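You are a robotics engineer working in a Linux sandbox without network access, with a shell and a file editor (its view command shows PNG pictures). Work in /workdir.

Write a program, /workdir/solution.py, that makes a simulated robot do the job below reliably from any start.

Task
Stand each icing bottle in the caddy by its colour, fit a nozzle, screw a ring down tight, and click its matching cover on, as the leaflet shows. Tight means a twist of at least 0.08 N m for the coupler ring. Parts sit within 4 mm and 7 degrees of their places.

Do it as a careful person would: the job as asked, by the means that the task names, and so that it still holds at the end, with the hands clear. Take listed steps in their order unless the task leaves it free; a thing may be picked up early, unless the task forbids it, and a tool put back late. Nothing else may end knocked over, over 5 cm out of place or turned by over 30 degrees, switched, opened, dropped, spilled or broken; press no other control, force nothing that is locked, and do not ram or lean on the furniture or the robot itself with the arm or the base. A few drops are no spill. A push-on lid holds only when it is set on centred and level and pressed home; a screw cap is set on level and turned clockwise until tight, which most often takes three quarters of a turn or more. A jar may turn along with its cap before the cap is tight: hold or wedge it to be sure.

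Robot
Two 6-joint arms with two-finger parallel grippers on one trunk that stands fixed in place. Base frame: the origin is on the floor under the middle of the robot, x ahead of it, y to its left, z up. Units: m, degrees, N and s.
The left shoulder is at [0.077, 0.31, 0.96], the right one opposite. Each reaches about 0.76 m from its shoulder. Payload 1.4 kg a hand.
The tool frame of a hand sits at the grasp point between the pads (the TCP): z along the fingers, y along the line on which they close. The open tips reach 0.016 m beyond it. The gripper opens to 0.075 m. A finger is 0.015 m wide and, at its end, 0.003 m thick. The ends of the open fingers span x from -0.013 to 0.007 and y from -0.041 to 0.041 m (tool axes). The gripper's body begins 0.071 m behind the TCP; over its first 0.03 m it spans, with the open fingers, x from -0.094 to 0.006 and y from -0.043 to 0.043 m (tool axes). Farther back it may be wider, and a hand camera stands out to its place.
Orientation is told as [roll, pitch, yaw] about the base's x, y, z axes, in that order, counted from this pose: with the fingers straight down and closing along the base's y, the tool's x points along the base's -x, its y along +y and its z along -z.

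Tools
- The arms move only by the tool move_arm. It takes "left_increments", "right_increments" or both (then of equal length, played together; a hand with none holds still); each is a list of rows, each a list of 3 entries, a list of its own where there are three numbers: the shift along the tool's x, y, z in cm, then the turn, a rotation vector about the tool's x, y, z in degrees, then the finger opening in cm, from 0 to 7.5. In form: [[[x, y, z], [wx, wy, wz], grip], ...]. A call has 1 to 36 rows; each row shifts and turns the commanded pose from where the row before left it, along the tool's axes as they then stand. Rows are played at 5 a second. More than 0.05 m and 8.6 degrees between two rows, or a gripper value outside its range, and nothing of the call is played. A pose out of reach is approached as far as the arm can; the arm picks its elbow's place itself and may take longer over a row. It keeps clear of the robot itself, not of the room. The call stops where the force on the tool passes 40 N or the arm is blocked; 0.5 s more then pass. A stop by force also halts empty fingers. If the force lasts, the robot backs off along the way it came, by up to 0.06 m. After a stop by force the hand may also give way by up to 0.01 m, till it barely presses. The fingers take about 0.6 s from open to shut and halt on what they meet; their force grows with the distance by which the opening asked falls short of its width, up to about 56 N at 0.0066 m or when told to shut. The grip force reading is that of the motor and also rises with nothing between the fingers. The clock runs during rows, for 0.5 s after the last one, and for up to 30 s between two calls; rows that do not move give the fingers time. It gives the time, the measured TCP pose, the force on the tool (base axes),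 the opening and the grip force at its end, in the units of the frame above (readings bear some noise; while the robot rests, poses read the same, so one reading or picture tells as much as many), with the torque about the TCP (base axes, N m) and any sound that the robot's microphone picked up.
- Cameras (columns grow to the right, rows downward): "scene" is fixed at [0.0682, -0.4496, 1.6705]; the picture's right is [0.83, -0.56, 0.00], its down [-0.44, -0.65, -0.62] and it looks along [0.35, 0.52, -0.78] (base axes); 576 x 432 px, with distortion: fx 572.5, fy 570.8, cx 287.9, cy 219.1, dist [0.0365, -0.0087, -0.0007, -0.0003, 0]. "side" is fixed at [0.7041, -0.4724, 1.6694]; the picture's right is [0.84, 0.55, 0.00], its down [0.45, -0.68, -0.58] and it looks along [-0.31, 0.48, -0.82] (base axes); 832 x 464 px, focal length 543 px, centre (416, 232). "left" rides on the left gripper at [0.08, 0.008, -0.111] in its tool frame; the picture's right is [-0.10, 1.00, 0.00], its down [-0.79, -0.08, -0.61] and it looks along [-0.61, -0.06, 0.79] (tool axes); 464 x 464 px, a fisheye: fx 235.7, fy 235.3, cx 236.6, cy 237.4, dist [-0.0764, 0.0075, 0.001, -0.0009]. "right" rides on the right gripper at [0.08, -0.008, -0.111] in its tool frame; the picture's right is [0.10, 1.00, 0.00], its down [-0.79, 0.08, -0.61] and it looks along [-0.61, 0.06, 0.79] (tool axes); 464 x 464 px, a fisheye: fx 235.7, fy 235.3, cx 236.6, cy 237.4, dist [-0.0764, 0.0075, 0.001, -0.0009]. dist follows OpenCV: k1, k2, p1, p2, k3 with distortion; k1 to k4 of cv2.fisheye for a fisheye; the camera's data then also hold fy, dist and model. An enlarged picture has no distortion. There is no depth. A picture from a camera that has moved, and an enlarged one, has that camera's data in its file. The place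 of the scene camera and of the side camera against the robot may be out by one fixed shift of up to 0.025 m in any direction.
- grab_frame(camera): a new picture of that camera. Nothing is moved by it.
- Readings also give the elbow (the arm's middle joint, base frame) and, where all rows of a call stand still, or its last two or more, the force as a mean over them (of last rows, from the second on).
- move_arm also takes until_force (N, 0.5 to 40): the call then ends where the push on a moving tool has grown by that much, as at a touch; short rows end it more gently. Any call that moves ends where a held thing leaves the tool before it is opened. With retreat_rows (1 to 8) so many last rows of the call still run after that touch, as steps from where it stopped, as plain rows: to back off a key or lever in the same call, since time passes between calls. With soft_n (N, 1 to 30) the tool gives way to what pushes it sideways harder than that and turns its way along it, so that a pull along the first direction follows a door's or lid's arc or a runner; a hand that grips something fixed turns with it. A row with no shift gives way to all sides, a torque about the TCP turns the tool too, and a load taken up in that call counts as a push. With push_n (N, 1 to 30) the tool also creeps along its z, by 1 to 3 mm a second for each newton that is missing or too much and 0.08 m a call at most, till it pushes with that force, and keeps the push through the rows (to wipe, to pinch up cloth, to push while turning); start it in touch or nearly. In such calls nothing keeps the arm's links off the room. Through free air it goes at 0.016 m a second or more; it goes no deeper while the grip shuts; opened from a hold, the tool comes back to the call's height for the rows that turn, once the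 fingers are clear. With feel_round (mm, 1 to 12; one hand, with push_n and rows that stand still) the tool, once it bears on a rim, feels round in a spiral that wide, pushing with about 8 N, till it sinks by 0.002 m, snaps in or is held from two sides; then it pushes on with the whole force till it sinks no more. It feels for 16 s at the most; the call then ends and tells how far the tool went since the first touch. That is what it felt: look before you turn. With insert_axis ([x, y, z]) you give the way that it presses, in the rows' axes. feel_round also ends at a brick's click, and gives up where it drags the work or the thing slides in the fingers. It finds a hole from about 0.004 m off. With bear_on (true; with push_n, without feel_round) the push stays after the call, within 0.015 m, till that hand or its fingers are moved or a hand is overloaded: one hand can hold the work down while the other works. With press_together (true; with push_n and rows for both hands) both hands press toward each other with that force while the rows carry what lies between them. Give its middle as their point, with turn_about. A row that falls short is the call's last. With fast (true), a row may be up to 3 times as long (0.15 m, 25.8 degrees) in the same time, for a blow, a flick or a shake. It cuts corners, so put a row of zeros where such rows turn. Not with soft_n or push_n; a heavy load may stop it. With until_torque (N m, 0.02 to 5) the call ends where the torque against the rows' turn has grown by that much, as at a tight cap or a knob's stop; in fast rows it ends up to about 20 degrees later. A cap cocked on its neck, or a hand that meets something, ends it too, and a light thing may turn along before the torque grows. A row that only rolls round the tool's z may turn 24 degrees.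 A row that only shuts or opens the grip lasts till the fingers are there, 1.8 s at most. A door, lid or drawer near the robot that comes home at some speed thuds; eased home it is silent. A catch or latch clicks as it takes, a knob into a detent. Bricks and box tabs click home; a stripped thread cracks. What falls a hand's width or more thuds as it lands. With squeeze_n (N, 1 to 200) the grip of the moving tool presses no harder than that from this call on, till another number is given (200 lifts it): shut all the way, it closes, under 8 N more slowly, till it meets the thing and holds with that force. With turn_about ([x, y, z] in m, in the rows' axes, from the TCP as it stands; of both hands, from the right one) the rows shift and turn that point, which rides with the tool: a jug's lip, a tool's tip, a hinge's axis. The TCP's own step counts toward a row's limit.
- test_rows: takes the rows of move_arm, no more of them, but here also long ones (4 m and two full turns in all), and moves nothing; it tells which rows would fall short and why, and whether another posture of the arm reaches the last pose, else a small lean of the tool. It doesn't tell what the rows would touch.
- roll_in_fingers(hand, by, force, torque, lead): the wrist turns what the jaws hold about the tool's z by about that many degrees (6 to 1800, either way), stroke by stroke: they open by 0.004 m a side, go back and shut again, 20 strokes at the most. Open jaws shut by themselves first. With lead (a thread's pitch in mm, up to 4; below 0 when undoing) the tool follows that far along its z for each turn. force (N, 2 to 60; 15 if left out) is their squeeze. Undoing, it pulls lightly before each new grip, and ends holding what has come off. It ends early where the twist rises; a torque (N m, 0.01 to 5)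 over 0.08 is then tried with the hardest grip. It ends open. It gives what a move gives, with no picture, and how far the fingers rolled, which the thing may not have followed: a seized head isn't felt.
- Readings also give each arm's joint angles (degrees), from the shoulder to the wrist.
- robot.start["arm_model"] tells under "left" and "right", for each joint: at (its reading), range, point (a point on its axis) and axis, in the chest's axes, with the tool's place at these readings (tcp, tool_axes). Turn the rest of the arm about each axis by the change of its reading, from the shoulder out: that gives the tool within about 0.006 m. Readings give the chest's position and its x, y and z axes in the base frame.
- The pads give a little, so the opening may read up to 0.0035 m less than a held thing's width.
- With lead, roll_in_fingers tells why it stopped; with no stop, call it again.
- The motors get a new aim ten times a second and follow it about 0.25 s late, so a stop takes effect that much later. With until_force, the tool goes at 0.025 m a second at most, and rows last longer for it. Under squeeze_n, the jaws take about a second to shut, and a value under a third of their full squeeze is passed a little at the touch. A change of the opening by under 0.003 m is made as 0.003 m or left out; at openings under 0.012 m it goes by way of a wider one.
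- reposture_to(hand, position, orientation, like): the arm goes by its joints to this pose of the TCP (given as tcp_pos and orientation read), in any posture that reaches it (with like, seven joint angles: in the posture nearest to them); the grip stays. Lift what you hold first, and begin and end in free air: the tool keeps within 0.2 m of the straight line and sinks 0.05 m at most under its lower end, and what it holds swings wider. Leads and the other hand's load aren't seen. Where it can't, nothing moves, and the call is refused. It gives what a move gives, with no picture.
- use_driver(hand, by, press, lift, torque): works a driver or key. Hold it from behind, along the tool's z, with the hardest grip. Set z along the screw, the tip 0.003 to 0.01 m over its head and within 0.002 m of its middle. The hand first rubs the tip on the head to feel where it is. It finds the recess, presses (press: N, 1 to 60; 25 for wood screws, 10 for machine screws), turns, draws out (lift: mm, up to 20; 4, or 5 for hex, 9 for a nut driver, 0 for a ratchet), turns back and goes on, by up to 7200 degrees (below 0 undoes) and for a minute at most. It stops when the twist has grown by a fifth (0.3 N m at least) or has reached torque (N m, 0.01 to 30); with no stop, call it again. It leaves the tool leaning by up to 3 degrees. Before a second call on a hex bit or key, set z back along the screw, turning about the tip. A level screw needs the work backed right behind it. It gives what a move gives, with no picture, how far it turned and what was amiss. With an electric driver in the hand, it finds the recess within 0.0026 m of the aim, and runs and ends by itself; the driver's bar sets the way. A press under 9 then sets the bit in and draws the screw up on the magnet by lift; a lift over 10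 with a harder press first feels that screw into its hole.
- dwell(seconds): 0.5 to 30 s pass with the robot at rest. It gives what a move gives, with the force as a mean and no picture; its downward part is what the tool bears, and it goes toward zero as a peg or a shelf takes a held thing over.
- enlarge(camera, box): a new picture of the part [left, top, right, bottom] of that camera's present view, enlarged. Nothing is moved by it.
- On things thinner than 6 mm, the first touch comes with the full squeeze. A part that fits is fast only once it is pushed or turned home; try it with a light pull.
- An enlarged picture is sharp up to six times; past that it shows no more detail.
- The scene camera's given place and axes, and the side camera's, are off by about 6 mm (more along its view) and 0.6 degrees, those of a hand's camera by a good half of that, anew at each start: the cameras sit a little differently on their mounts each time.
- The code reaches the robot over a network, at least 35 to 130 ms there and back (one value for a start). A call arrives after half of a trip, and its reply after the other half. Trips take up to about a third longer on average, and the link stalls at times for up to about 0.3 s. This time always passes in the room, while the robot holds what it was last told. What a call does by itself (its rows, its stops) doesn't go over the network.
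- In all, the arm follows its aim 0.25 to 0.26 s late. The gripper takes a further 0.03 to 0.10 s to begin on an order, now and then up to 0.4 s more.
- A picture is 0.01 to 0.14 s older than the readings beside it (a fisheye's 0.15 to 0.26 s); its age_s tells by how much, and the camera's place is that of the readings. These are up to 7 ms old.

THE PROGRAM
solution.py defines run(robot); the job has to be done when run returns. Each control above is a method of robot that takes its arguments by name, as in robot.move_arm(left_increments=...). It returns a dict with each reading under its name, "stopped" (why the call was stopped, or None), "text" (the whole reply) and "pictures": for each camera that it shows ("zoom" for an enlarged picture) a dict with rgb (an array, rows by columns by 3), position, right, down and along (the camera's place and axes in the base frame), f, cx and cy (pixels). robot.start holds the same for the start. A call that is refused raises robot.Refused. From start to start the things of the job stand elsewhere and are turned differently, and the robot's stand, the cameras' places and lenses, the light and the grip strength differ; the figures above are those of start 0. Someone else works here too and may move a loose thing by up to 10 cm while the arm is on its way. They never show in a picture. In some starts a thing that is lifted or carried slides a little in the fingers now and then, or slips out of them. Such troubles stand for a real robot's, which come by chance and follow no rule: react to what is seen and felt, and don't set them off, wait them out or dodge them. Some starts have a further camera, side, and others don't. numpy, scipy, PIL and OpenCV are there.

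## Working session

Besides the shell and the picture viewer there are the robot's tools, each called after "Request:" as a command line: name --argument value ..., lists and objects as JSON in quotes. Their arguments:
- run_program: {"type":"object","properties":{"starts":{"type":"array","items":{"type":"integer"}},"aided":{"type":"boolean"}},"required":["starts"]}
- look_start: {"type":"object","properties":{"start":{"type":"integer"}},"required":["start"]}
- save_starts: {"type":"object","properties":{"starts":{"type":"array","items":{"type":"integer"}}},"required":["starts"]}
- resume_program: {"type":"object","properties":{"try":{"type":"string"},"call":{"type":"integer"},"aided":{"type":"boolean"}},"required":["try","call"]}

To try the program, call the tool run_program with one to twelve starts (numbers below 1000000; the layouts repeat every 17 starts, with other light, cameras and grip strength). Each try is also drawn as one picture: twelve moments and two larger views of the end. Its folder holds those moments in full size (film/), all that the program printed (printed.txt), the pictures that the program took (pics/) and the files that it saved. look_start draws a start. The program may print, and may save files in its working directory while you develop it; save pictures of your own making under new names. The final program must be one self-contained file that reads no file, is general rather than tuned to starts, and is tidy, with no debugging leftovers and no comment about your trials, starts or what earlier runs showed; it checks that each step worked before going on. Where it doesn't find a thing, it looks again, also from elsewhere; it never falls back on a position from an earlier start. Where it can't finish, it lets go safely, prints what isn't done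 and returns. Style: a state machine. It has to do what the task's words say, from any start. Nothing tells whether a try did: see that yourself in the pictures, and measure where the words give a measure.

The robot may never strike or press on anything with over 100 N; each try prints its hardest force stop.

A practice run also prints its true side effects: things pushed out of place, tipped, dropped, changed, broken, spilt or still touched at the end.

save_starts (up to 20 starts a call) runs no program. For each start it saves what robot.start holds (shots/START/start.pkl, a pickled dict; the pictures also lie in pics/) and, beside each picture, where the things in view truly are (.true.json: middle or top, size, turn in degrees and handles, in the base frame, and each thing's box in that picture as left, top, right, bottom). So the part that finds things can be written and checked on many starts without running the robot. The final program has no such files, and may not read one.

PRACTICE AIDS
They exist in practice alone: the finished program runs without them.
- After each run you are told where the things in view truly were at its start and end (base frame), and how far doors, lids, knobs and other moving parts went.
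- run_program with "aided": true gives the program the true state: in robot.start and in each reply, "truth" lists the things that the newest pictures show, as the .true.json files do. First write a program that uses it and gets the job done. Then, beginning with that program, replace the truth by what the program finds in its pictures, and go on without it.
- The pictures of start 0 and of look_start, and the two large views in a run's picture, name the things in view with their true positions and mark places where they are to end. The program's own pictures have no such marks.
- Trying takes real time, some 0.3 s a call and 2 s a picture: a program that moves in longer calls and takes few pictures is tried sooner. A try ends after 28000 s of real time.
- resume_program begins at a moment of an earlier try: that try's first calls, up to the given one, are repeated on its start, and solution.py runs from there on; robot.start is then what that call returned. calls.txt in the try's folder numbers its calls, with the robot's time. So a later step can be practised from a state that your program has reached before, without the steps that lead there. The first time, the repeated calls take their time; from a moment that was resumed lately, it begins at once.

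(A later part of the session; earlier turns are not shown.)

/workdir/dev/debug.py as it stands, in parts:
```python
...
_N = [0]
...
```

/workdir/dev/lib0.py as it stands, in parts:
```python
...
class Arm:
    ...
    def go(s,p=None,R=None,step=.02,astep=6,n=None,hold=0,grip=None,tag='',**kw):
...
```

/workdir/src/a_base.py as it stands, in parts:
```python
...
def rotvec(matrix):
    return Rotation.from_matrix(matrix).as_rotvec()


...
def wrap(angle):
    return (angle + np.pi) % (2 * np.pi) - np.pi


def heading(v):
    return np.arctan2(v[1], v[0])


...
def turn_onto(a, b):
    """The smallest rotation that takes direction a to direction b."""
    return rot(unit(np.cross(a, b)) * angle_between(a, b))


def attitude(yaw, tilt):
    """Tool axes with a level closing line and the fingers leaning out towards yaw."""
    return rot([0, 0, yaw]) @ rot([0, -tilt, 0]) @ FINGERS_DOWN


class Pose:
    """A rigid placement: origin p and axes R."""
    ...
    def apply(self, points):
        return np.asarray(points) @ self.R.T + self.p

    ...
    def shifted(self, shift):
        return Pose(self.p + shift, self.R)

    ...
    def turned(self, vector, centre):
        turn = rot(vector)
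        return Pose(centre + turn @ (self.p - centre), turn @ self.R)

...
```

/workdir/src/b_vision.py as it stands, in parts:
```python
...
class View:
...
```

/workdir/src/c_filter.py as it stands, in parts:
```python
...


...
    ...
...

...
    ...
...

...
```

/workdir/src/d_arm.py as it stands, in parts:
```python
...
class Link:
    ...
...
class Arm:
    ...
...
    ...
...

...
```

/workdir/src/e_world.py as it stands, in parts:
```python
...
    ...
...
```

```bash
            cosine = (r0 + (r0 - r1) / (z1 - z0) * (z0 - eye[2])) / (np.hypot(*eye[:2]) + 1e-9)
            if abs(cosine) < 0.97:
                for side in (1, -1):
                    out = flat(heading(eye) + side * np.arccos(cosine))
                    parts.append(Edges.line(out * r0 + UP * z0, out * r1 + UP * z1, -out, cue, gap))
        edges = Edges.join(parts)
        return edges.only(~self.hides(edges.points, eye, -0.15 * MM))


def box_hides(points, eye, normals, offsets):
    """Which points the convex solid {normals . x <= offsets} hides from the eye."""
    start = offsets - normals @ eye
    pace = (points - eye) @ normals.T
    with np.errstate(divide="ignore", invalid="ignore"):
        share = start / pace
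    enter = np.where(pace < 0, share, 0).max(1)
    leave = np.where(pace >= 0, share, 1).min(1)
    return enter < np.minimum(leave, 1)


class Caddy:
    """The wooden block, with its foot's middle at the origin and its holes along x."""

    HALF = np.array([133, 40]) * MM
    HEIGHT, FLOOR = 28 * MM, 4 * MM
    HOLES = (np.arange(4) - 1.5) * 66 * MM
    HOLE_RADIUS = 21 * MM
    TAG_Y, TAG_HALF = -31 * MM, np.array([18, 6]) * MM
    middle, span, height = UP * HEIGHT, 0.14, HEIGHT

    def hides(self, points, eye, grow):
        normals = np.array([[1, 0, 0], [-1, 0, 0], [0, 1, 0], [0, -1, 0], [0, 0, 1.0]])
        return box_hides(points, eye, normals, np.r_[np.repeat(self.HALF, 2), self.HEIGHT] + grow)

    def frame(self, centre, half, trim, cue, gap):
        lines = []
        for k in range(4):
            out, along = flat(k * np.pi / 2), flat((k + 1) * np.pi / 2)
            middle, reach = centre + out * half[k % 2], along * (half[1 - k % 2] - trim)
            lines.append(Edges.line(middle - reach, middle + reach, -out, cue, gap))
        return lines

    def edges(self, eye, gap):
        gap *= 2
        parts = self.frame(self.middle, self.HALF, 6 * MM, ANY, gap * 1.5)
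        for x in self.HOLES:
            parts.append(Edges.circle(np.array([x, 0, self.HEIGHT]), self.HOLE_RADIUS, ANY, gap))
            parts += self.frame(np.array([x, self.TAG_Y, self.HEIGHT]), self.TAG_HALF, MM, TINT, gap * 0.7)
        return Edges.join(parts)


class Fingers:
    """The gripper as its own camera sees it, in the tool frame."""

    OUTER = np.array([[6, 3.4, 13], [6, 5.7, 0], [6, 7.5, -10], [6, 15.7, -30], [6, 23.9, -50]]) * MM
    INNER = np.array([[-8.2, 0.1, 12], [-18.5, 0.1, 0], [-34.5, 1.6, -15], [-46.8, 2.3, -30]]) * MM
    middle, span = np.zeros(3), 0.07

    def __init__(self, opening):
        self.half = opening / 2

    def hides(self, points, eye, grow):
        hidden = box_hides(points, eye, np.array([[1, 0, 0], [0, 1, 0], [0, -1, 0], [0, 0, 1.0]]),
                           np.array([10, 28, 28, -56]) * MM + [grow, self.half, self.half, grow])
        for side in (1, -1):
            normals = np.array([[1, 0, 0], [0, 0, 1], [0, -side, 0], [0, side, 0.33], [-1, 0, 0.97]])
            offsets = np.array([6.5 * MM, 16 * MM, -self.half, self.half + 7.5 * MM, 19.5 * MM])
            hidden |= box_hides(points, eye, normals, offsets + grow)
        return hidden

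    def edges(self, eye, gap):
        parts = []
        for side in (1, -1):
            for corners, inward in ((self.OUTER, [0, -side, 0]), (self.INNER, [1, 0, 0])):
                corners = corners * [1, side, 1] + [0, side * self.half, 0]
                parts += [Edges.line(a, b, inward, ANY, gap) for a, b in zip(corners, corners[1:])]
        return Edges.join(parts)


BOTTLE = Lathe(
    outline=[(19, 0), (19, 61), (17, 66), (10.5, 71), (10.5, 81), (7.4, 81.1), (5.6, 94)],
    rims=[(19, 56, TINT), (4.5, 94, TINT), (18.7, 0.6, ANY)],
    walls=[(19, 3, 19, 54, ANY)])
NOZZLE = Lathe(
    outline=[(10, 0), (10, 0.8), (8.8, 0.9), (8.8, 6), (2.8, 32)],
    rims=[(9.95, 0.4, LIGHT), (2.85, 32, LIGHT), (2.1, 32, DARK)],
    walls=[(8.8, 6, 3.0, 31, ANY)])
RING = Lathe(
    outline=[(14.5, 0), (14.5, 14.5), (13.8, 14.6), (13.8, 16)],
    bore=[(12, 0), (12, 14), (9.1, 14.1), (9.1, 16)],
    rims=[(9.1, 16, DARK), (14.45, 0, ANY), (13.8, 16, LIGHT)],
    walls=[(14.55, 1, 14.55, 14, ANY)])
COVER = Lathe(
    outline=[(8.5, 0), (8.4, 18), (7, 20)],
    rims=[(8.45, 0, TINT), (7.9, 19.3, TINT)],
    walls=[(8.5, 1, 8.4, 17, TINT)])
CADDY = Caddy()


# ---------------------------------------------------------------- fitting shapes to pictures

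def edge_strength(step, colour, cues):
    """How well a colour step towards the inner side fits each cue, relative to the brightness there."""
    level = np.linalg.norm(colour, axis=-1) + 25
    light = (step * unit(colour)).sum(-1)
    tint = np.sqrt(np.maximum((step * step).sum(-1) - light**2, 0))
    cues = cues.reshape((-1,) + (1,) * (light.ndim - 1))
    light = np.select([cues == LIGHT, cues == DARK, cues == TINT],
                      [np.maximum(light, 0), np.maximum(-light, 0), 0.3 * np.abs(light)], np.abs(light))
    return np.hypot(light, tint * np.where((cues == LIGHT) | (cues == DARK), light > 0, 2.5)) / level


class View:
    """A picture together with its camera's pose and the solids that may block the sight."""

    def __init__(self, picture, camera, blockers=()):
        self.picture, self.camera, self.blockers = picture, camera, blockers

    def project(self, points):
        return self.picture.project(self.camera.local(points))

    def pixel_size(self, point):
        return np.linalg.norm(point - self.camera.p) / self.picture.focal[0]

    def clear(self, points):
        """Which points lie in the picture with nothing before them."""
        keep = self.picture.shows(self.project(points))
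        grow = 0.6 * MM + 1.5 * self.pixel_size(points.mean(0))
        for shape, pose in self.blockers:
            if keep.any():
                keep[keep] = ~shape.hides(pose.local(points[keep]), pose.local(self.camera.p), grow)
        return keep

    def outline(self, shape, pose, spacing=3.0):
        """Visible edge points with their pixels, inward normals and cues, and the share not hidden."""
        gap = max(spacing * self.pixel_size(pose.apply(shape.middle)), 0.5 * MM)
        edges = shape.edges(pose.local(self.camera.p), gap)
        keep = self.clear(pose.apply(edges.points))
        edges = edges.only(keep)
        points = pose.apply(edges.points)
        pixels = self.project(points)
        along = unit(self.project(points + 1e-4 * edges.tangents @ pose.R.T) - pixels)
        normals = along[:, ::-1] * [-1, 1]
        inner = self.project(points + 1e-4 * edges.inward @ pose.R.T) - pixels
        normals *= np.where((inner * normals).sum(1) < 0, -1, 1)[:, None]
        return points, pixels, normals, edges.cues, keep.mean()

    def nearest_edges(self, pixels, normals, cues, reach):
        """The distance along each normal to the likeliest edge, and that edge's strength."""
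        steps = np.arange(-reach - 1, reach + 1.01, 0.5)
        line = pixels[:, None] + normals[:, None] * steps[:, None]
        side = normals[:, None, ::-1] * [-1, 1]
        colours = sum(self.picture.sample(line + k * side) for k in (-1, 0, 1)) / 3
        change = colours[:, 2:] - colours[:, :-2]
        strength = edge_strength(change, (colours[:, 2:] + colours[:, :-2]) / 2, cues)
        peak = (strength[:, 1:-1] >= strength[:, 2:]) & (strength[:, 1:-1] > strength[:, :-2])
        appeal = np.where(peak, np.sqrt(strength[:, 1:-1]), 0) * np.exp(-0.7 * (steps[2:-2] / reach) ** 2)
        rows, best = np.arange(len(pixels)), appeal.argmax(1) + 1
        found = np.where(appeal.max(1) > 0, strength[rows, best], 0)
        size = np.linalg.norm(change, axis=2)
        best = np.clip(best + np.stack([size[rows, best + k] for k in (-1, 0, 1)]).argmax(0) - 1, 1, len(steps) - 4)
        a, b, c = (size[rows, best + k] for k in (-1, 0, 1))
        fine = np.clip(0.5 * (a - c) / np.minimum(a - 2 * b + c, -1e-6), -1, 1)
        return steps[best + 1] + 0.5 * fine, found

    def slide(self, pixels, normals, cues, reach, step):
        """How well the outline matches at each shift of a square of shifts."""
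        shifts = np.arange(-reach, reach + 1e-6, step)
        grid = np.stack(np.meshgrid(shifts, shifts), -1)
        keep = np.linspace(0, len(pixels) - 1, min(len(pixels), 160)).astype(int)
        places = pixels[keep, None, None] + grid
        across = normals[keep, None, None] * max(0.7, step * 0.6)
        inner, outer = self.picture.sample(places + across), self.picture.sample(places - across)
        strength = edge_strength(inner - outer, (inner + outer) / 2, cues[keep])
        return grid, (strength / (strength + 0.12)).mean(0)

    def fit(self, shape, pose, spread):
        """Fits the shape's pose to the picture, given the covariance of the twist about its middle."""
        centre = pose.apply(shape.middle)
        start = Pose(centre, pose.R)
        to_foot = Pose(-shape.middle)
        points, pixels, normals, cues, _ = self.outline(shape, pose)
        if len(points) < 12:
            return None
        twist = np.zeros(6)
        anchor = points.mean(0)
        lens = self.slopes(anchor[None])[0] @ twist_map(centre, anchor)[:3]
        doubt = lens @ spread @ lens.T + np.eye(2)
        reach = min(3.5 * np.sqrt(np.linalg.eigvalsh(doubt)[-1]), 90.0)
        step = max(1.0, reach / 30)
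        grid, match = self.slide(pixels, normals, cues, reach, step)
        match = match - 0.004 * ((grid @ np.linalg.inv(doubt)) * grid).sum(-1)
        shift = grid[np.unravel_index(match.argmax(), match.shape)]
        twist = spread @ lens.T @ np.linalg.solve(doubt, shift)
        scale = 1.0 if self.picture.lens else 1.7
        for reach in np.array([4, 3.5, 3, 2, 2, 1.5]) * scale:
            now = start.nudged(twist)
            points, pixels, normals, cues, share = self.outline(shape, now @ to_foot)
            if len(points) < 12:
                return None
            misses, strength = self.nearest_edges(pixels, normals, cues, reach)
            pull = np.einsum("ni,nij->nj", normals, self.slopes(points))
            J = np.c_[pull, np.cross(points - now.p, pull)]
            wanted = misses + J @ twist
            trust = np.clip((strength - 0.012) / 0.04, 0, 1) / (0.6 * scale) ** 2
            for _ in range(4):
                left = wanted - J @ twist
                weights = trust / (1 + (left / (0.3 * reach)) ** 2) ** 2
                info, evidence = J.T @ (J * weights[:, None]), J.T @ (weights * wanted)
                twist = spread @ np.linalg.solve(np.eye(6) + info @ spread, evidence)
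        agree = (np.abs(wanted - J @ twist) < 0.6 * scale) & (strength > 0.025)
        return Fit(start.nudged(twist) @ to_foot, twist, info, evidence, agree.mean(), share, len(points))

    def slopes(self, points):
        """Pixels moved per metre that the points move along each base axis."""
        pixels = self.project(points)
        return np.stack([(self.project(points + 1e-5 * e) - pixels) / 1e-5 for e in np.eye(3)], -1)


class Fit:
    """A fitted pose, with what the picture tells of its twist and how many edge points agree."""

    def __init__(self, pose, twist, info, evidence, quality, share, count):
        self.pose, self.twist, self.info, self.evidence = pose, twist, info, evidence
        self.quality, self.share, self.count = quality, share, count
E
cat > src/c_filter.py <<'E'


# ---------------------------------------------------------------- what is known of the arms and things

class Belief:
    """One Kalman filter over the arms' errors and the poses of the things."""

    def __init__(self):
        self.x, self.P = np.zeros(0), np.zeros((0, 0))

    def add(self, sigmas):
        n = len(self.x)
        self.x = np.r_[self.x, np.zeros(len(sigmas))]
        self.P = np.pad(self.P, (0, len(sigmas)))
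        where = slice(n, len(self.x))
        self.P[where, where] = np.diag(np.square(sigmas))
        return where

    def reset(self, where, sigmas):
        self.x[where] = 0
        self.P[where, :] = self.P[:, where] = 0
        self.P[where, where] = np.diag(np.square(sigmas))

    def loosen(self, where, sigmas, keep=1.0):
        self.x[where] *= keep
        self.P[where, :] *= keep
        self.P[:, where] *= keep
        self.P[where, where] += np.diag(np.square(sigmas))

    def blank(self):
        return np.zeros((6, len(self.x)))

    def update(self, H, fit, floor):
        gain = self.P @ H.T @ np.linalg.inv(np.eye(6) + fit.info @ (H @ self.P @ H.T + floor))
        self.x += gain @ fit.evidence
        self.P -= gain @ fit.info @ H @ self.P
        self.P = (self.P + self.P.T) / 2


def sigmas(across, up, lean, spin):
    """Standard deviations of a twist, from mm and degrees."""
    return np.array([across * MM, across * MM, up * MM, lean * DEG, lean * DEG, spin * DEG])


class Thing:
    """A thing with an estimated pose: in the base frame, or in the tool frame of the arm that holds it."""

    def __init__(self, belief, name, shape, pose, doubt, colour=None):
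        self.belief, self.name, self.shape, self.colour = belief, name, shape, colour
        self.where = belief.add(doubt)
        self.anchor, self.holder = pose, None

    def put(self, pose, doubt, holder=None):
        self.holder = holder
        self.anchor = holder.tool().inverse() @ pose if holder else pose
        self.belief.reset(self.where, doubt)

    def loosen(self, doubt):
        self.belief.loosen(self.where, doubt)

    @property
    def own(self):
        return self.anchor.nudged(self.belief.x[self.where])

    @property
    def pose(self):
        return self.holder.tool() @ self.own if self.holder else self.own

    def sensitivity(self, point):
        """How the state moves the thing, as a twist about that point."""
        H = self.holder.sensitivity(point) if self.holder else self.belief.blank()
        H[:, self.where] = twist_map(self.pose.p, point, self.holder.tool().R if self.holder else np.eye(3))
        return H


class Calibration:
    """Where one arm's tool and camera truly are, for given readings."""

    STRAY = sigmas(0.6, 0.6, 0.25, 0.25)

    def __init__(self, belief, chain, mount):
        self.belief, self.chain, self.mount = belief, chain, mount
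        self.stand = belief.add(sigmas(6, 6, 1.0, 1.0))
        self.offsets = belief.add(np.array([1.0, 1.0, 1.0, 2.5, 2.0, 2.0]) * DEG)
        self.sag = belief.add(np.array([0.001, 0.1, 0.15, 1.0, 1.0, 0.001]) * DEG)
        self.seat = belief.add(sigmas(2.8, 2.8, 0.35, 0.35))
        self.stray = belief.add(self.STRAY)

    def moved(self, change):
        """What the model does not explain is forgotten as the posture changes."""
        keep = np.exp(-np.linalg.norm(change) / 0.8 - 0.01)
        self.belief.loosen(self.stray, self.STRAY * np.sqrt(1 - keep**2), keep)

    def true(self, read, q):
        x, chain = self.belief.x, self.chain
        bent = chain.forward(q + x[self.offsets] + x[self.sag] * chain.weight_torque(q))[0]
        tool = bent @ chain.forward(q)[0].inverse() @ read
        return tool.turned(x[self.stand][3:], chain.base).shifted(x[self.stand][:3]).nudged(x[self.stray])

    def reading(self, goal, q):
        """The reading and joint angles at which the tool is truly at the goal; None if out of reach."""
        read = goal
        for _ in range(4):
            found = self.chain.solve(read, q)
            if found is None:
                found = self.chain.solve(read.shifted(0.02 * unit(self.chain.base - read.p)), q)
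                if found is None:
                    return read, None
            q = found
            read = read @ self.true(read, q).inverse() @ goal
        return read, self.chain.solve(read, q)

    def camera(self, tool):
        return tool @ self.mount.nudged(self.belief.x[self.seat])

    def sensitivity(self, tool, q, point):
        H = self.belief.blank()
        _, points, axes = self.chain.forward(q)
        J = np.vstack([np.cross(axes, point - points).T, axes.T])
        H[:, self.stand] = twist_map(self.chain.base, point)
        H[:, self.offsets] = J
        H[:, self.sag] = J * self.chain.weight_torque(q)
        H[:, self.stray] = twist_map(tool.p, point)
        return H
E
cat > src/d_arm.py <<'E'


# ---------------------------------------------------------------- one arm

class Trouble(Exception):
    """A step did not work; the state machine decides what to do about it."""


class Link:
    """The robot and its latest readings."""

    def __init__(self, robot):
        self.robot, self.state = robot, robot.start
        self.arms = []

    def call(self, control, **arguments):
        reply = getattr(self.robot, control)(**arguments)
        if "clock" in reply and "left_tcp_pos" in reply:
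            self.state = reply
            for arm in self.arms:
                arm.refresh()
        return reply


class Arm:
    """Moves one hand to true poses and looks through its camera."""

    def __init__(self, link, belief, side):
        self.link, self.belief, self.side = link, belief, side
        start = link.state
        self.chain = Chain(start["arm_model"][side], np.array(start["chest position"]))
        self.lens = Picture(start["pictures"][side])
        self.q = self.joints()
        self.command = self.read
        self.grip = min(self.opening, 0.075)
        self.model = Calibration(belief, self.chain, self.read.inverse() @ self.lens.given)
        link.arms.append(self)

    def value(self, name):
        return np.array(self.link.state[f"{self.side}_{name}"], float)

    def joints(self):
        return self.value("joint angles")[Chain.JOINTS] * DEG

    @property
    def read(self):
        turn = Rotation.from_euler("xyz", self.value("orientation"), degrees=True).as_matrix()
        return Pose(self.value("tcp_pos"), turn @ FINGERS_DOWN)

    @property
    def opening(self):
        return float(self.value("opening"))

    def refresh(self):
        q = self.joints()
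        self.model.moved(q - self.q)
        self.q = q

    def tool(self):
        return self.model.true(self.read, self.q)

    def camera(self):
        return self.model.camera(self.tool())

    def sensitivity(self, point):
        return self.model.sensitivity(self.tool(), self.q, point)

    def camera_sensitivity(self, point):
        H = self.sensitivity(point)
        H[:, self.model.seat] = twist_map(self.camera().p, point, self.tool().R)
        return H

    def rows(self, path, step, turn):
        """Rows that take the commanded pose along a path of readings."""
        rows, here = [], self.command
        for goal in path:
            twist = here.twist_to(goal)
            count = int(max(np.linalg.norm(twist[:3]) / step, np.linalg.norm(twist[3:]) / turn)) + 1
            for _ in range(count):
                rows.append([(here.R.T @ twist[:3] / count * 100).tolist(),
                             (here.R.T @ twist[3:] / count / DEG).tolist(), self.grip * 100])
                here = here.nudged(twist / count)
        return rows

    def play(self, path, step=0.03, turn=7 * DEG, rest=0, **options):
        """Plays a path of readings. Returns True if it ran to its end."""
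        rows = self.rows(path, step, turn) + [[[0, 0, 0], [0, 0, 0], self.grip * 100]] * rest
        for first in range(0, len(rows), 36):
            reply = self.link.call("move_arm", **{f"{self.side}_increments": rows[first:first + 36]}, **options)
            if reply["stopped"] or "out of reach" in reply["text"]:
                self.command = self.read
                return False
        self.command = path[-1] if path else self.command
        return True

    def reading(self, goal):
        read, q = self.model.reading(goal, self.q)
        if self.chain.margin(q) < 0:
            raise Trouble(f"a pose is out of the {self.side} arm's reach")
        return read

    def go(self, *goals, **options):
        return self.play([self.reading(goal) for goal in goals], **options)

    def settle(self, goal, within=0.6 * MM, tries=5):
        """Brings the true pose to the goal, making up for what the soft joints leave over."""
        for _ in range(tries):
            miss = self.tool().twist_to(goal)
            if np.linalg.norm(miss[:3]) < within and np.linalg.norm(miss[3:]) < 0.8 * DEG:
                return True
            self.play([self.command.nudged(0.7 * miss)])
        return False

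    def set_grip(self, opening, rest=1, **options):
        self.grip = opening
        self.play([], rest=rest, **options)

    def photograph(self, point=None, radius=None):
        """A whole picture, or an enlarged one of a ball round that point."""
        if point is None:
            return Picture(self.link.call("grab_frame", camera=self.side)["pictures"][self.side])
        local = self.camera().local(point)
        half = np.clip(radius / np.linalg.norm(local) * self.lens.focal[0], 36, 120)
        middle = np.clip(self.lens.project(local), half, self.lens.size - half)
        box = [int(v) for v in np.r_[middle - half, middle + half]]
        return Picture(self.link.call("enlarge", camera=self.side, box=box)["pictures"]["zoom"])
E
cat > src/e_world.py <<'E'


# ---------------------------------------------------------------- the things on the table

class World:
    """The things, kept up to date from the hand cameras."""

    def __init__(self, robot):
        self.link, self.belief = Link(robot), Belief()
        self.left, self.right = (Arm(self.link, self.belief, side) for side in ("left", "right"))
        self.things = []

    def add(self, name, shape, pose, doubt, colour=None):
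        self.things.append(Thing(self.belief, name, shape, pose, doubt, colour))
        return self.things[-1]

    def view(self, arm, picture, skip=None):
        blockers = [(Fingers(arm.opening), arm.tool())]
        blockers += [(t.shape, t.pose) for t in self.things if t is not skip]
        return View(picture, arm.camera(), blockers)

    def measure(self, arm, view, shape, pose, H, least):
        """Fits one shape and, if the picture bears it out, learns from it."""
        centre = pose.apply(shape.middle)
        H = H - arm.camera_sensitivity(centre)
        sight = centre - view.camera.p
        pixel = view.pixel_size(centre)
        floor = np.diag(np.r_[[(0.04 * MM + 0.15 * pixel) ** 2] * 3, [(0.1 * DEG + 0.2 * pixel / shape.span) ** 2] * 3])
        floor[:3, :3] += np.outer(sight, sight) * (0.002 + 0.2 * pixel / shape.span) ** 2
        fit = view.fit(shape, pose, H @ self.belief.P @ H.T + floor)
        if fit is None or fit.quality < least:
            return fit, False
        self.belief.update(H, fit, floor)
        return fit, True

    def see(self, arm, picture, thing, least=0.6):
        pose = thing.pose
        H = thing.sensitivity(pose.apply(thing.shape.middle))
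        fit, good = self.measure(arm, self.view(arm, picture, thing), thing.shape, pose, H, least)
        return fit if good else None

    def see_fingers(self, arm, picture):
        tool = arm.tool()
        view = View(picture, arm.camera())
        fit, good = self.measure(arm, view, Fingers(arm.opening), tool, arm.sensitivity(tool.p), 0.6)
        return fit if good else None
E
cat > dev/debug.py <<'E'


# ---- development hooks
import builtins, pickle, time, os
np.set_printoptions(precision=4, suppress=True, linewidth=200)
_LOG = open(os.environ.get('LOGTO', 'log.txt'), 'a')
_N = [0]
def log(*a): builtins.print(*a, file=_LOG, flush=True)
def mm(v): return (np.asarray(v) * 1e3).round(1).tolist()
def dg(v): return (np.asarray(v) / DEG).round(1).tolist()
_call = Link.call
def _logged(self, control, **k):
    r = _call(self, control, **k); _N[0] += 1
    if control in ('grab_frame', 'enlarge'):
        self.last_pic = _N[0]; return r
    for a in self.arms:
        if a.side + '_increments' in k or k.get('hand') == a.side:
            t = a.tool(); extra = [l for l in r['text'].split('\n') if not l.startswith(('left_', 'right_', 'clock', 'chest', 'left joints', 'right joints'))]
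            log(f"#{_N[0]} t{r['clock']} {a.side[0]} n{len(k.get(a.side + '_increments', []))}", {x: y for x, y in k.items() if 'increments' not in x} or '', mm(t.p), 'F', r[a.side + '_force'], 'T', r[a.side + '_wrist_torque'], 'o', round(a.opening * 1e3, 1), r[a.side + '_gripper_force'], r['stopped'] or '', extra or '')
    return r
Link.call = _logged
_measure = World.measure
def _name(shape): return next((n for n, v in globals().items() if v is shape and n.isupper()), type(shape).__name__)
def _measured(self, arm, view, shape, pose, H, least):
    fit, good = _measure(self, arm, view, shape, pose, H, least)
    pic = view.picture
    if not hasattr(pic, 'draw'): pic.draw = (255 * (pic.rgb[..., ::-1] / 255.) ** .7).astype(np.uint8).copy(); pic.n = _N[0]
    if fit is not None:
        log(f"   see#{pic.n} {_name(shape)} q{fit.quality:.2f} sh{fit.share:.2f} n{fit.count} d", mm(fit.twist[:3]), dg(fit.twist[3:]), 'at', mm(fit.pose.p), 'lean', dg(angle_between(fit.pose.axis, UP)), '' if good else 'REJECT')
        for u in view.outline(shape, fit.pose, 5)[1]:
            x, y = np.round(u).astype(int); pic.draw[y, x] = (0, 255, 0) if good else (0, 0, 255)
    else: log(f"   see#{pic.n} {_name(shape)} hidden")
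    os.makedirs('dbg', exist_ok=True); cv2.imwrite(f'dbg/{pic.n:04d}.jpg', pic.draw, [1, 92])
    return fit, good
World.measure = _measured
E
cat > dev/build.py <<'E'
#!/usr/bin/env python3
# build.py [extra files...]: src/*.py + extras -> solution.py
import glob,sys,os
os.chdir('/workdir')
s=''.join(open(f).read() for f in sorted(glob.glob('src/*.py'))+sys.argv[1:])
compile(s,'solution.py','exec');open('solution.py','w').write(s);print(len(s.splitlines()),'lines')
E
chmod +x dev/build.py
cat > dev/t1.py <<'E'
import glob,os,sys
os.environ['LOGTO']='/tmp/log.txt';open('/tmp/log.txt','w');os.chdir('/workdir')
for f in sorted(glob.glob('src/*.py'))+['dev/debug.py']: exec(open(f).read())
shots,zs,st=pickle.load(open('runs/005_start1/shots.pkl','rb'))
os.chdir('/tmp')
class Rb: start=st
W=World(Rb)
SH={'caddy':CADDY,'bottle':BOTTLE,'nozzle':NOZZLE,'ring':RING,'cover':COVER}
for t in st['truth']:
    k=t['name'].split()[-1];W.add(t['name'],SH[k],Pose(np.r_[t['centre'][:2],t['foot_top_z'][0]],rot([0,0,t['yaw']*DEG])),sigmas(.4,.1,.05,.5 if k=='caddy' else .01))
a=W.right;t0=time.time()
for i,(r,pic) in enumerate(shots[:14]):
    W.link.state=r;a.refresh();p=Picture(pic);_N[0]=i
    before=a.tool()
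    W.see_fingers(a,p)
    for t in W.things:
        if t.shape in (CADDY,RING,COVER): W.see(a,p,t)
    tw=before.twist_to(a.tool());print(i,mm(tw[:3]),dg(tw[3:]))
print(time.time()-t0)
m=a.model;x=W.belief.x
print(mm(x[m.stand][:3]),dg(x[m.stand][3:]),dg(x[m.offsets]),x[m.sag]/DEG,mm(x[m.seat][:3]),x[m.seat][3:]/DEG)
E
python3 dev/t1.py; head -20 /tmp/log.txt
```

```text
0 [-0.4, 4.8, -3.3] [1.2, -2.2, -0.8]
1 [-2.7, 2.3, 1.1] [0.1, 0.0, 0.1]
2 [-0.6, -0.4, 0.3] [0.2, 0.4, -0.2]
3 [0.8, -0.3, 0.0] [0.1, -0.4, -0.1]
4 [-0.7, -0.3, 0.2] [0.0, -0.0, 0.1]
5 [-1.6, 0.6, 0.1] [0.1, 0.1, -0.0]
6 [0.7, -0.2, 1.0] [0.4, -0.1, -0.0]
7 [-0.3, 0.2, 0.1] [0.1, 0.1, 0.2]
8 [-0.0, 0.3, -0.1] [0.1, -0.1, 0.0]
9 [-0.9, -0.5, 0.7] [-0.2, 0.1, 0.2]
10 [-0.1, 0.6, -0.2] [0.0, 0.0, -0.0]
11 [-0.0, -0.3, -0.3] [0.0, -0.1, 0.0]
12 [-0.2, 0.0, 0.3] [0.0, 0.0, -0.0]
13 [0.2, 0.0, 0.7] [0.0, -0.1, 0.1]
3.150672674179077
[-9.7, 0.3, -0.2] [-0.2, -1.5, -0.2] [-0.2, 0.6, 0.1, -2.7, -0.8, 0.4] [0.     0.0291 0.0249 0.545  1.3696 0.    ] [1.9, -2.0, -0.1] [0.0959 0.3148 0.0135]
   see#0 Fingers q0.98 sh1.00 n134 d [1.4, 3.0, -0.1] [0.2, -0.2, -0.0] at [335.1, -77.3, 866.5] lean 170.6 
   see#0 CADDY q0.85 sh0.27 n46 d [-3.7, -4.1, -4.3] [-0.3, 1.4, 0.5] at [416.6, 82.8, 735.7] lean 1.5 
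   see#0 RING q0.74 sh1.00 n68 d [-1.3, -2.4, 5.6] [-0.7, 0.8, 0.2] at [258.6, -153.5, 749.7] lean 1.1 
   see#0 COVER q0.85 sh1.00 n33 d [0.1, 0.0, 1.5] [-0.6, -0.4, -0.0] at [349.2, -221.1, 745.5] lean 0.7 
   see#0 RING q0.88 sh1.00 n68 d [1.1, -1.1, -1.9] [0.1, 0.1, 0.0] at [310.1, -162.1, 742.1] lean 0.1 
   see#0 COVER q0.83 sh1.00 n35 d [0.2, 0.3, 2.4] [-0.2, -0.1, 0.1] at [249.3, -198.7, 746.4] lean 0.2 
   see#0 RING q0.89 sh1.00 n65 d [1.4, -0.7, -2.7] [-0.1, -0.0, -0.0] at [360.4, -172.7, 741.3] lean 0.1 
   see#0 COVER q0.84 sh1.00 n32 d [0.9, -0.1, -1.5] [-0.0, -0.3, 0.1] at [398.9, -232.1, 742.5] lean 0.3 
   see#0 RING q0.93 sh1.00 n59 d [1.4, -0.7, -2.1] [-0.1, 0.2, -0.0] at [410.3, -183.7, 742.0] lean 0.3 
   see#1 Fingers q0.97 sh1.00 n134 d [-0.0, -0.0, 0.1] [-0.1, -0.1, -0.0] at [305.3, -199.4, 897.3] lean 162.5 
   see#1 CADDY q0.95 sh0.86 n130 d [3.7, -2.5, -1.7] [-0.1, 0.0, -0.1] at [424.8, 84.5, 738.3] lean 0.1 
   see#1 RING q0.84 sh1.00 n64 d [1.6, -0.5, -3.1] [-0.1, -0.1, 0.2] at [261.2, -151.2, 740.9] lean 0.2 
   see#1 COVER q0.82 sh1.00 n33 d [-0.5, -0.5, 0.3] [-0.3, -0.1, -0.1] at [348.2, -221.5, 744.3] lean 0.3 
   see#1 RING q0.90 sh1.00 n60 d [1.5, 0.0, -3.2] [0.0, -0.0, 0.0] at [310.8, -161.3, 740.8] lean 0.0 
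   see#1 COVER q0.51 sh1.00 n35 d [-0.5, 0.2, 3.2] [-0.0, -0.0, 0.0] at [248.4, -198.9, 747.2] lean 0.0 REJECT
   see#1 RING q0.90 sh1.00 n58 d [1.8, -0.1, -2.9] [-0.2, -0.0, -0.0] at [361.0, -172.3, 741.1] lean 0.2 
   see#1 COVER q0.77 sh1.00 n31 d [1.8, -0.6, -2.1] [-0.2, -0.3, -0.0] at [399.9, -232.4, 741.9] lean 0.4 
   see#1 RING q0.91 sh1.00 n54 d [1.1, -0.2, -1.3] [-0.1, -0.0, -0.0] at [410.2, -183.3, 742.7] lean 0.1 
   see#2 Fingers q0.94 sh1.00 n134 d [-0.1, -0.1, 0.1] [0.1, -0.0, 0.0] at [376.4, -236.2, 893.9] lean 158.2 
   see#2 CADDY q0.95 sh0.14 n20 d [0.2, -0.6, -0.8] [-0.2, -0.1, -0.0] at [421.2, 86.5, 739.2] lean 0.2 
```

```bash
cd /workdir
cat > dev/x.py <<'E'

SH={'caddy':CADDY,'bottle':BOTTLE,'nozzle':NOZZLE,'ring':RING,'cover':COVER}
PINCH=np.array([-1,0,12])*MM
import dill_free if False else None
E
cat > dev/x.py <<'E'

SH={'caddy':CADDY,'bottle':BOTTLE,'nozzle':NOZZLE,'ring':RING,'cover':COVER}
PINCH=np.array([-1,0,12])*MM
def seed(robot):
    W=World(robot)
    for t in robot.start['truth']:
        k=t['name'].split()[-1];W.add(t['name'],SH[k],Pose(np.r_[t['centre'][:2],t['foot_top_z'][0]],rot([0,0,t['yaw']*DEG])),sigmas(.4,.1,.05,.5 if k=='caddy' else .01))
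    return W
class _P(pickle.Pickler):
    def persistent_id(s,o):
        if isinstance(o,type) and globals().get(o.__name__) is o: return 'g:'+o.__name__
        if isinstance(o,(Lathe,Caddy)): return 'g:'+_name(o)
        if type(o).__name__=='Robot': return 'robot'
def save(W,name):
    with open(f'{name}.ck','wb') as f: _P(f).dump((W,_N[0]))
    log('CHECKPOINT',name,_N[0])
def load(robot,path):
    class U(pickle.Unpickler):
        def persistent_load(s,i): return robot if i=='robot' else globals()[i[2:]]
    W,_N[0]=U(open(path,'rb')).load();return W
def named(W,*words): return [t for t in W.things if all(w in t.name for w in words)]
def hand(point,yaw,tilt):
    R=attitude(yaw,tilt);return Pose(point-R@PINCH,R)
def wide(W,a):
    p=a.photograph()
    if not any(t.holder is a for t in W.things): W.see_fingers(a,p)
    for t in W.things:
        if t.shape is not NOZZLE and np.linalg.norm(t.pose.p-a.camera().p)<.3: W.see(a,p,t)
def close(W,a,*things,radius=.03):
    c=np.mean([t.pose.apply(t.shape.middle) for t in things],0);p=a.photograph(c,radius)
    return [W.see(a,p,t,.45) for t in things]
def truth(W,a,*words,near=None):
    r=W.link.call('grab_frame',camera=a.side)
    for t in r.get('truth',[]):
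        if any(w in t['name'] for w in words) and (near is None or np.linalg.norm(np.array(t['centre'][:2])-near[:2])<.03): log('   TRUTH',t)
def pick(W,a,t,h,yaw,tilt,opening,squeeze,lift):
    a.grip=opening
    g=lambda dz:hand(t.pose.p+UP*(h+dz),yaw,tilt)
    top=t.shape.height-h+.02
    a.go(g(top+.04));a.go(g(top),rest=1);close(W,a,t,radius=t.shape.span+.015);a.settle(g(top))
    a.go(g(.004),step=.012);a.settle(g(0));close(W,a,t,radius=t.shape.span+.01);a.settle(g(0))
    a.set_grip(0,rest=4,squeeze_n=squeeze)
    t.put(t.pose,sigmas(1.5,1.5,2,2),a)
    a.go(a.tool().shifted(UP*lift),step=.012,rest=1);close(W,a,t,radius=t.shape.span+.01)
    log('held',mm(t.own.p),dg(rotvec(t.own.R)))
def carry(a,t,foot,yaw):
    """tool pose that stands t upright at foot"""
    tool=a.tool();tool=tool.turned(rotvec(turn_onto(t.pose.axis,UP)),tool.p)
    now=heading(tool.R[:,1])-np.pi/2
    tool=tool.turned([0,0,wrap(yaw-now)],tool.p)
    return tool.shifted(foot-(tool@t.own).p)
E
cat > dev/p1.py <<'E'
def run(robot):
    W=seed(robot);L,R=W.left,W.right;cad=named(W,'caddy')[0]
    L.go(hand([.30,.15,.93],-20*DEG,15*DEG),rest=1);wide(W,L)
    R.go(hand([.33,-.17,.88],10*DEG,15*DEG),rest=1);wide(W,R)
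    R.go(hand([.40,-.13,.85],60*DEG,10*DEG),rest=1);wide(W,R)
    R.go(hand([.36,-.20,.85],-30*DEG,25*DEG),rest=1);wide(W,R)
    L.go(hand([.42,.10,.86],-60*DEG,10*DEG),rest=1);wide(W,L)
    L.go(hand([.43,.07,.85],10*DEG,25*DEG),rest=1);wide(W,L)
    L.go(hand([.40,.15,.90],0*DEG,15*DEG))
    b=named(W,'blue','bottle')[0]
    pick(W,L,b,.040,15*DEG,15*DEG,.06,15,.10)
    hole=lambda:cad.pose.apply([CADDY.HOLES[3],0,CADDY.FLOOR])
    y=-30*DEG
    L.go(carry(L,b,hole()+UP*.10,y));L.go(carry(L,b,hole()+UP*.05,y),rest=1);wide(W,L);close(W,L,b,radius=.06)
    L.settle(carry(L,b,hole()+UP*.03,y));wide(W,L)
    L.go(carry(L,b,hole()+UP*.003,y),step=.006);L.go(carry(L,b,hole()-UP*.004,y),step=.002,rest=2)
    truth(W,L,'blue','caddy')
    L.set_grip(.06,rest=3);b.put(Pose(hole()),sigmas(2,2,1,.01))
    L.go(L.tool().shifted(UP*.07),step=.015,rest=1);close(W,L,b,radius=.06);truth(W,L,'blue','caddy')
    L.go(hand([.30,.25,.93],-20*DEG,15*DEG))
    save(W,'bottle')
    n=named(W,'piping')[2];y=35*DEG
    pick(W,R,n,.009,20*DEG,15*DEG,.04,8,.10)
    save(W,'nozzle_held')
    top=lambda dz:b.pose.apply(UP*(.081+dz))
    R.go(carry(R,n,top(.035),y),rest=1);wide(W,R);close(W,R,n,b,radius=.05)
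    R.settle(carry(R,n,top(.02),y));close(W,R,n,b,radius=.04);R.settle(carry(R,n,top(.018),y))
    R.go(carry(R,n,top(.003),y),step=.003,rest=1);close(W,R,n,radius=.03)
    R.go(carry(R,n,top(-.003),y),step=.002,rest=2);close(W,R,n,radius=.03);truth(W,R,'blue','piping',near=top(0))
    R.set_grip(.04,rest=3);n.put(Pose(top(0)),sigmas(2,2,2,.01))
    R.go(R.tool().shifted(UP*.05),step=.015,rest=1);close(W,R,n,b,radius=.05);truth(W,R,'blue','piping',near=top(0))
    save(W,'nozzle')
    r=named(W,'ring')[2]
    R.go(hand([.36,-.15,.88],20*DEG,15*DEG))
    pick(W,R,r,.009,20*DEG,15*DEG,.045,15,.13)
    R.go(carry(R,r,top(.04),y),rest=1);wide(W,R);close(W,R,r,n,radius=.04);R.settle(carry(R,r,top(.036),y))
    save(W,'ring_held')
E
dev/build.py dev/debug.py dev/x.py dev/p1.py; cat > dev/l.sh <<'E'
#!/bin/bash
d=$(ls -d /workdir/runs/* | tail -1); echo $d; cat $d/log.txt | sed "s/, /,/g; s/'//g" | cut -c1-${W:-230}
E
chmod +x dev/l.sh
```

```text
915 lines
```

Request:
run_program --starts '[1]' --aided true

```text
start 1: the program ran to its end; ended at 120 s after 112 calls; force stops 0; side effects: ib ring is still touched; picture: runs/008_start1/film.png
truly, at the start (base frame, m): bottle caddy middle [0.421, 0.087, 0.754], turned -91.0 degrees; pink icing bottle middle [0.246, 0.415, 0.787], turned 135.0 degrees; piping nozzle middle [0.27, -0.102, 0.76], turned -102.0 degrees; yellow icing bottle middle [0.312, 0.24, 0.787], turned 68.0 degrees; piping nozzle middle [0.32, -0.113, 0.76], turned -102.0 degrees; green icing bottle middle [0.209, 0.348, 0.787], turned 68.0 degrees; piping nozzle middle [0.37, -0.123, 0.76], turned -102.0 degrees; blue icing bottle middle [0.379, 0.396, 0.787], turned -51.0 degrees; piping nozzle middle [0.42, -0.134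, 0.76], turned -102.0 degrees; coupler ring middle [0.26, -0.151, 0.752], turned -102.0 degrees; pink nozzle cover middle [0.349, -0.221, 0.754], turned -102.0 degrees; coupler ring middle [0.309, -0.161, 0.752], turned -102.0 degrees; yellow nozzle cover middle [0.249, -0.199, 0.754], turned -102.0 degrees; coupler ring middle [0.359, -0.172, 0.752], turned -102.0 degrees; green nozzle cover middle [0.398, -0.232, 0.754], turned -102.0 degrees; coupler ring middle [0.409, -0.183, 0.752], turned -102.0 degrees
truly, at the end (base frame, m): bottle caddy middle [0.421, 0.087, 0.754], turned -91.0 degrees; pink icing bottle middle [0.246, 0.415, 0.787], turned 135.0 degrees; piping nozzle middle [0.27, -0.102, 0.76], turned -102.0 degrees; yellow icing bottle middle [0.312, 0.24, 0.787], turned 68.0 degrees; piping nozzle middle [0.32, -0.113, 0.76], turned -102.0 degrees; green icing bottle middle [0.209, 0.348, 0.787], turned 68.0 degrees; piping nozzle middle [0.418, -0.011, 0.848], turned -88.0 degrees; blue icing bottle middle [0.418, -0.011, 0.795], turned -96.0 degrees; piping nozzle middle [0.42, -0.134, 0.76], turned -102.0 degrees; coupler ring middle [0.26, -0.151, 0.752], turned -102.0 degrees; pink nozzle cover middle [0.349, -0.221, 0.754], turned -102.0 degrees; coupler ring middle [0.309, -0.161, 0.752], turned -102.0 degrees; yellow nozzle cover middle [0.249, -0.199, 0.754], turned -102.0 degrees; coupler ring middle [0.417, -0.012, 0.877], turned -87.0 degrees; green nozzle cover middle [0.398, -0.232, 0.754], turned -102.0 degrees; coupler ring middle [0.409, -0.183, 0.752], turned -102.0 degrees
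```

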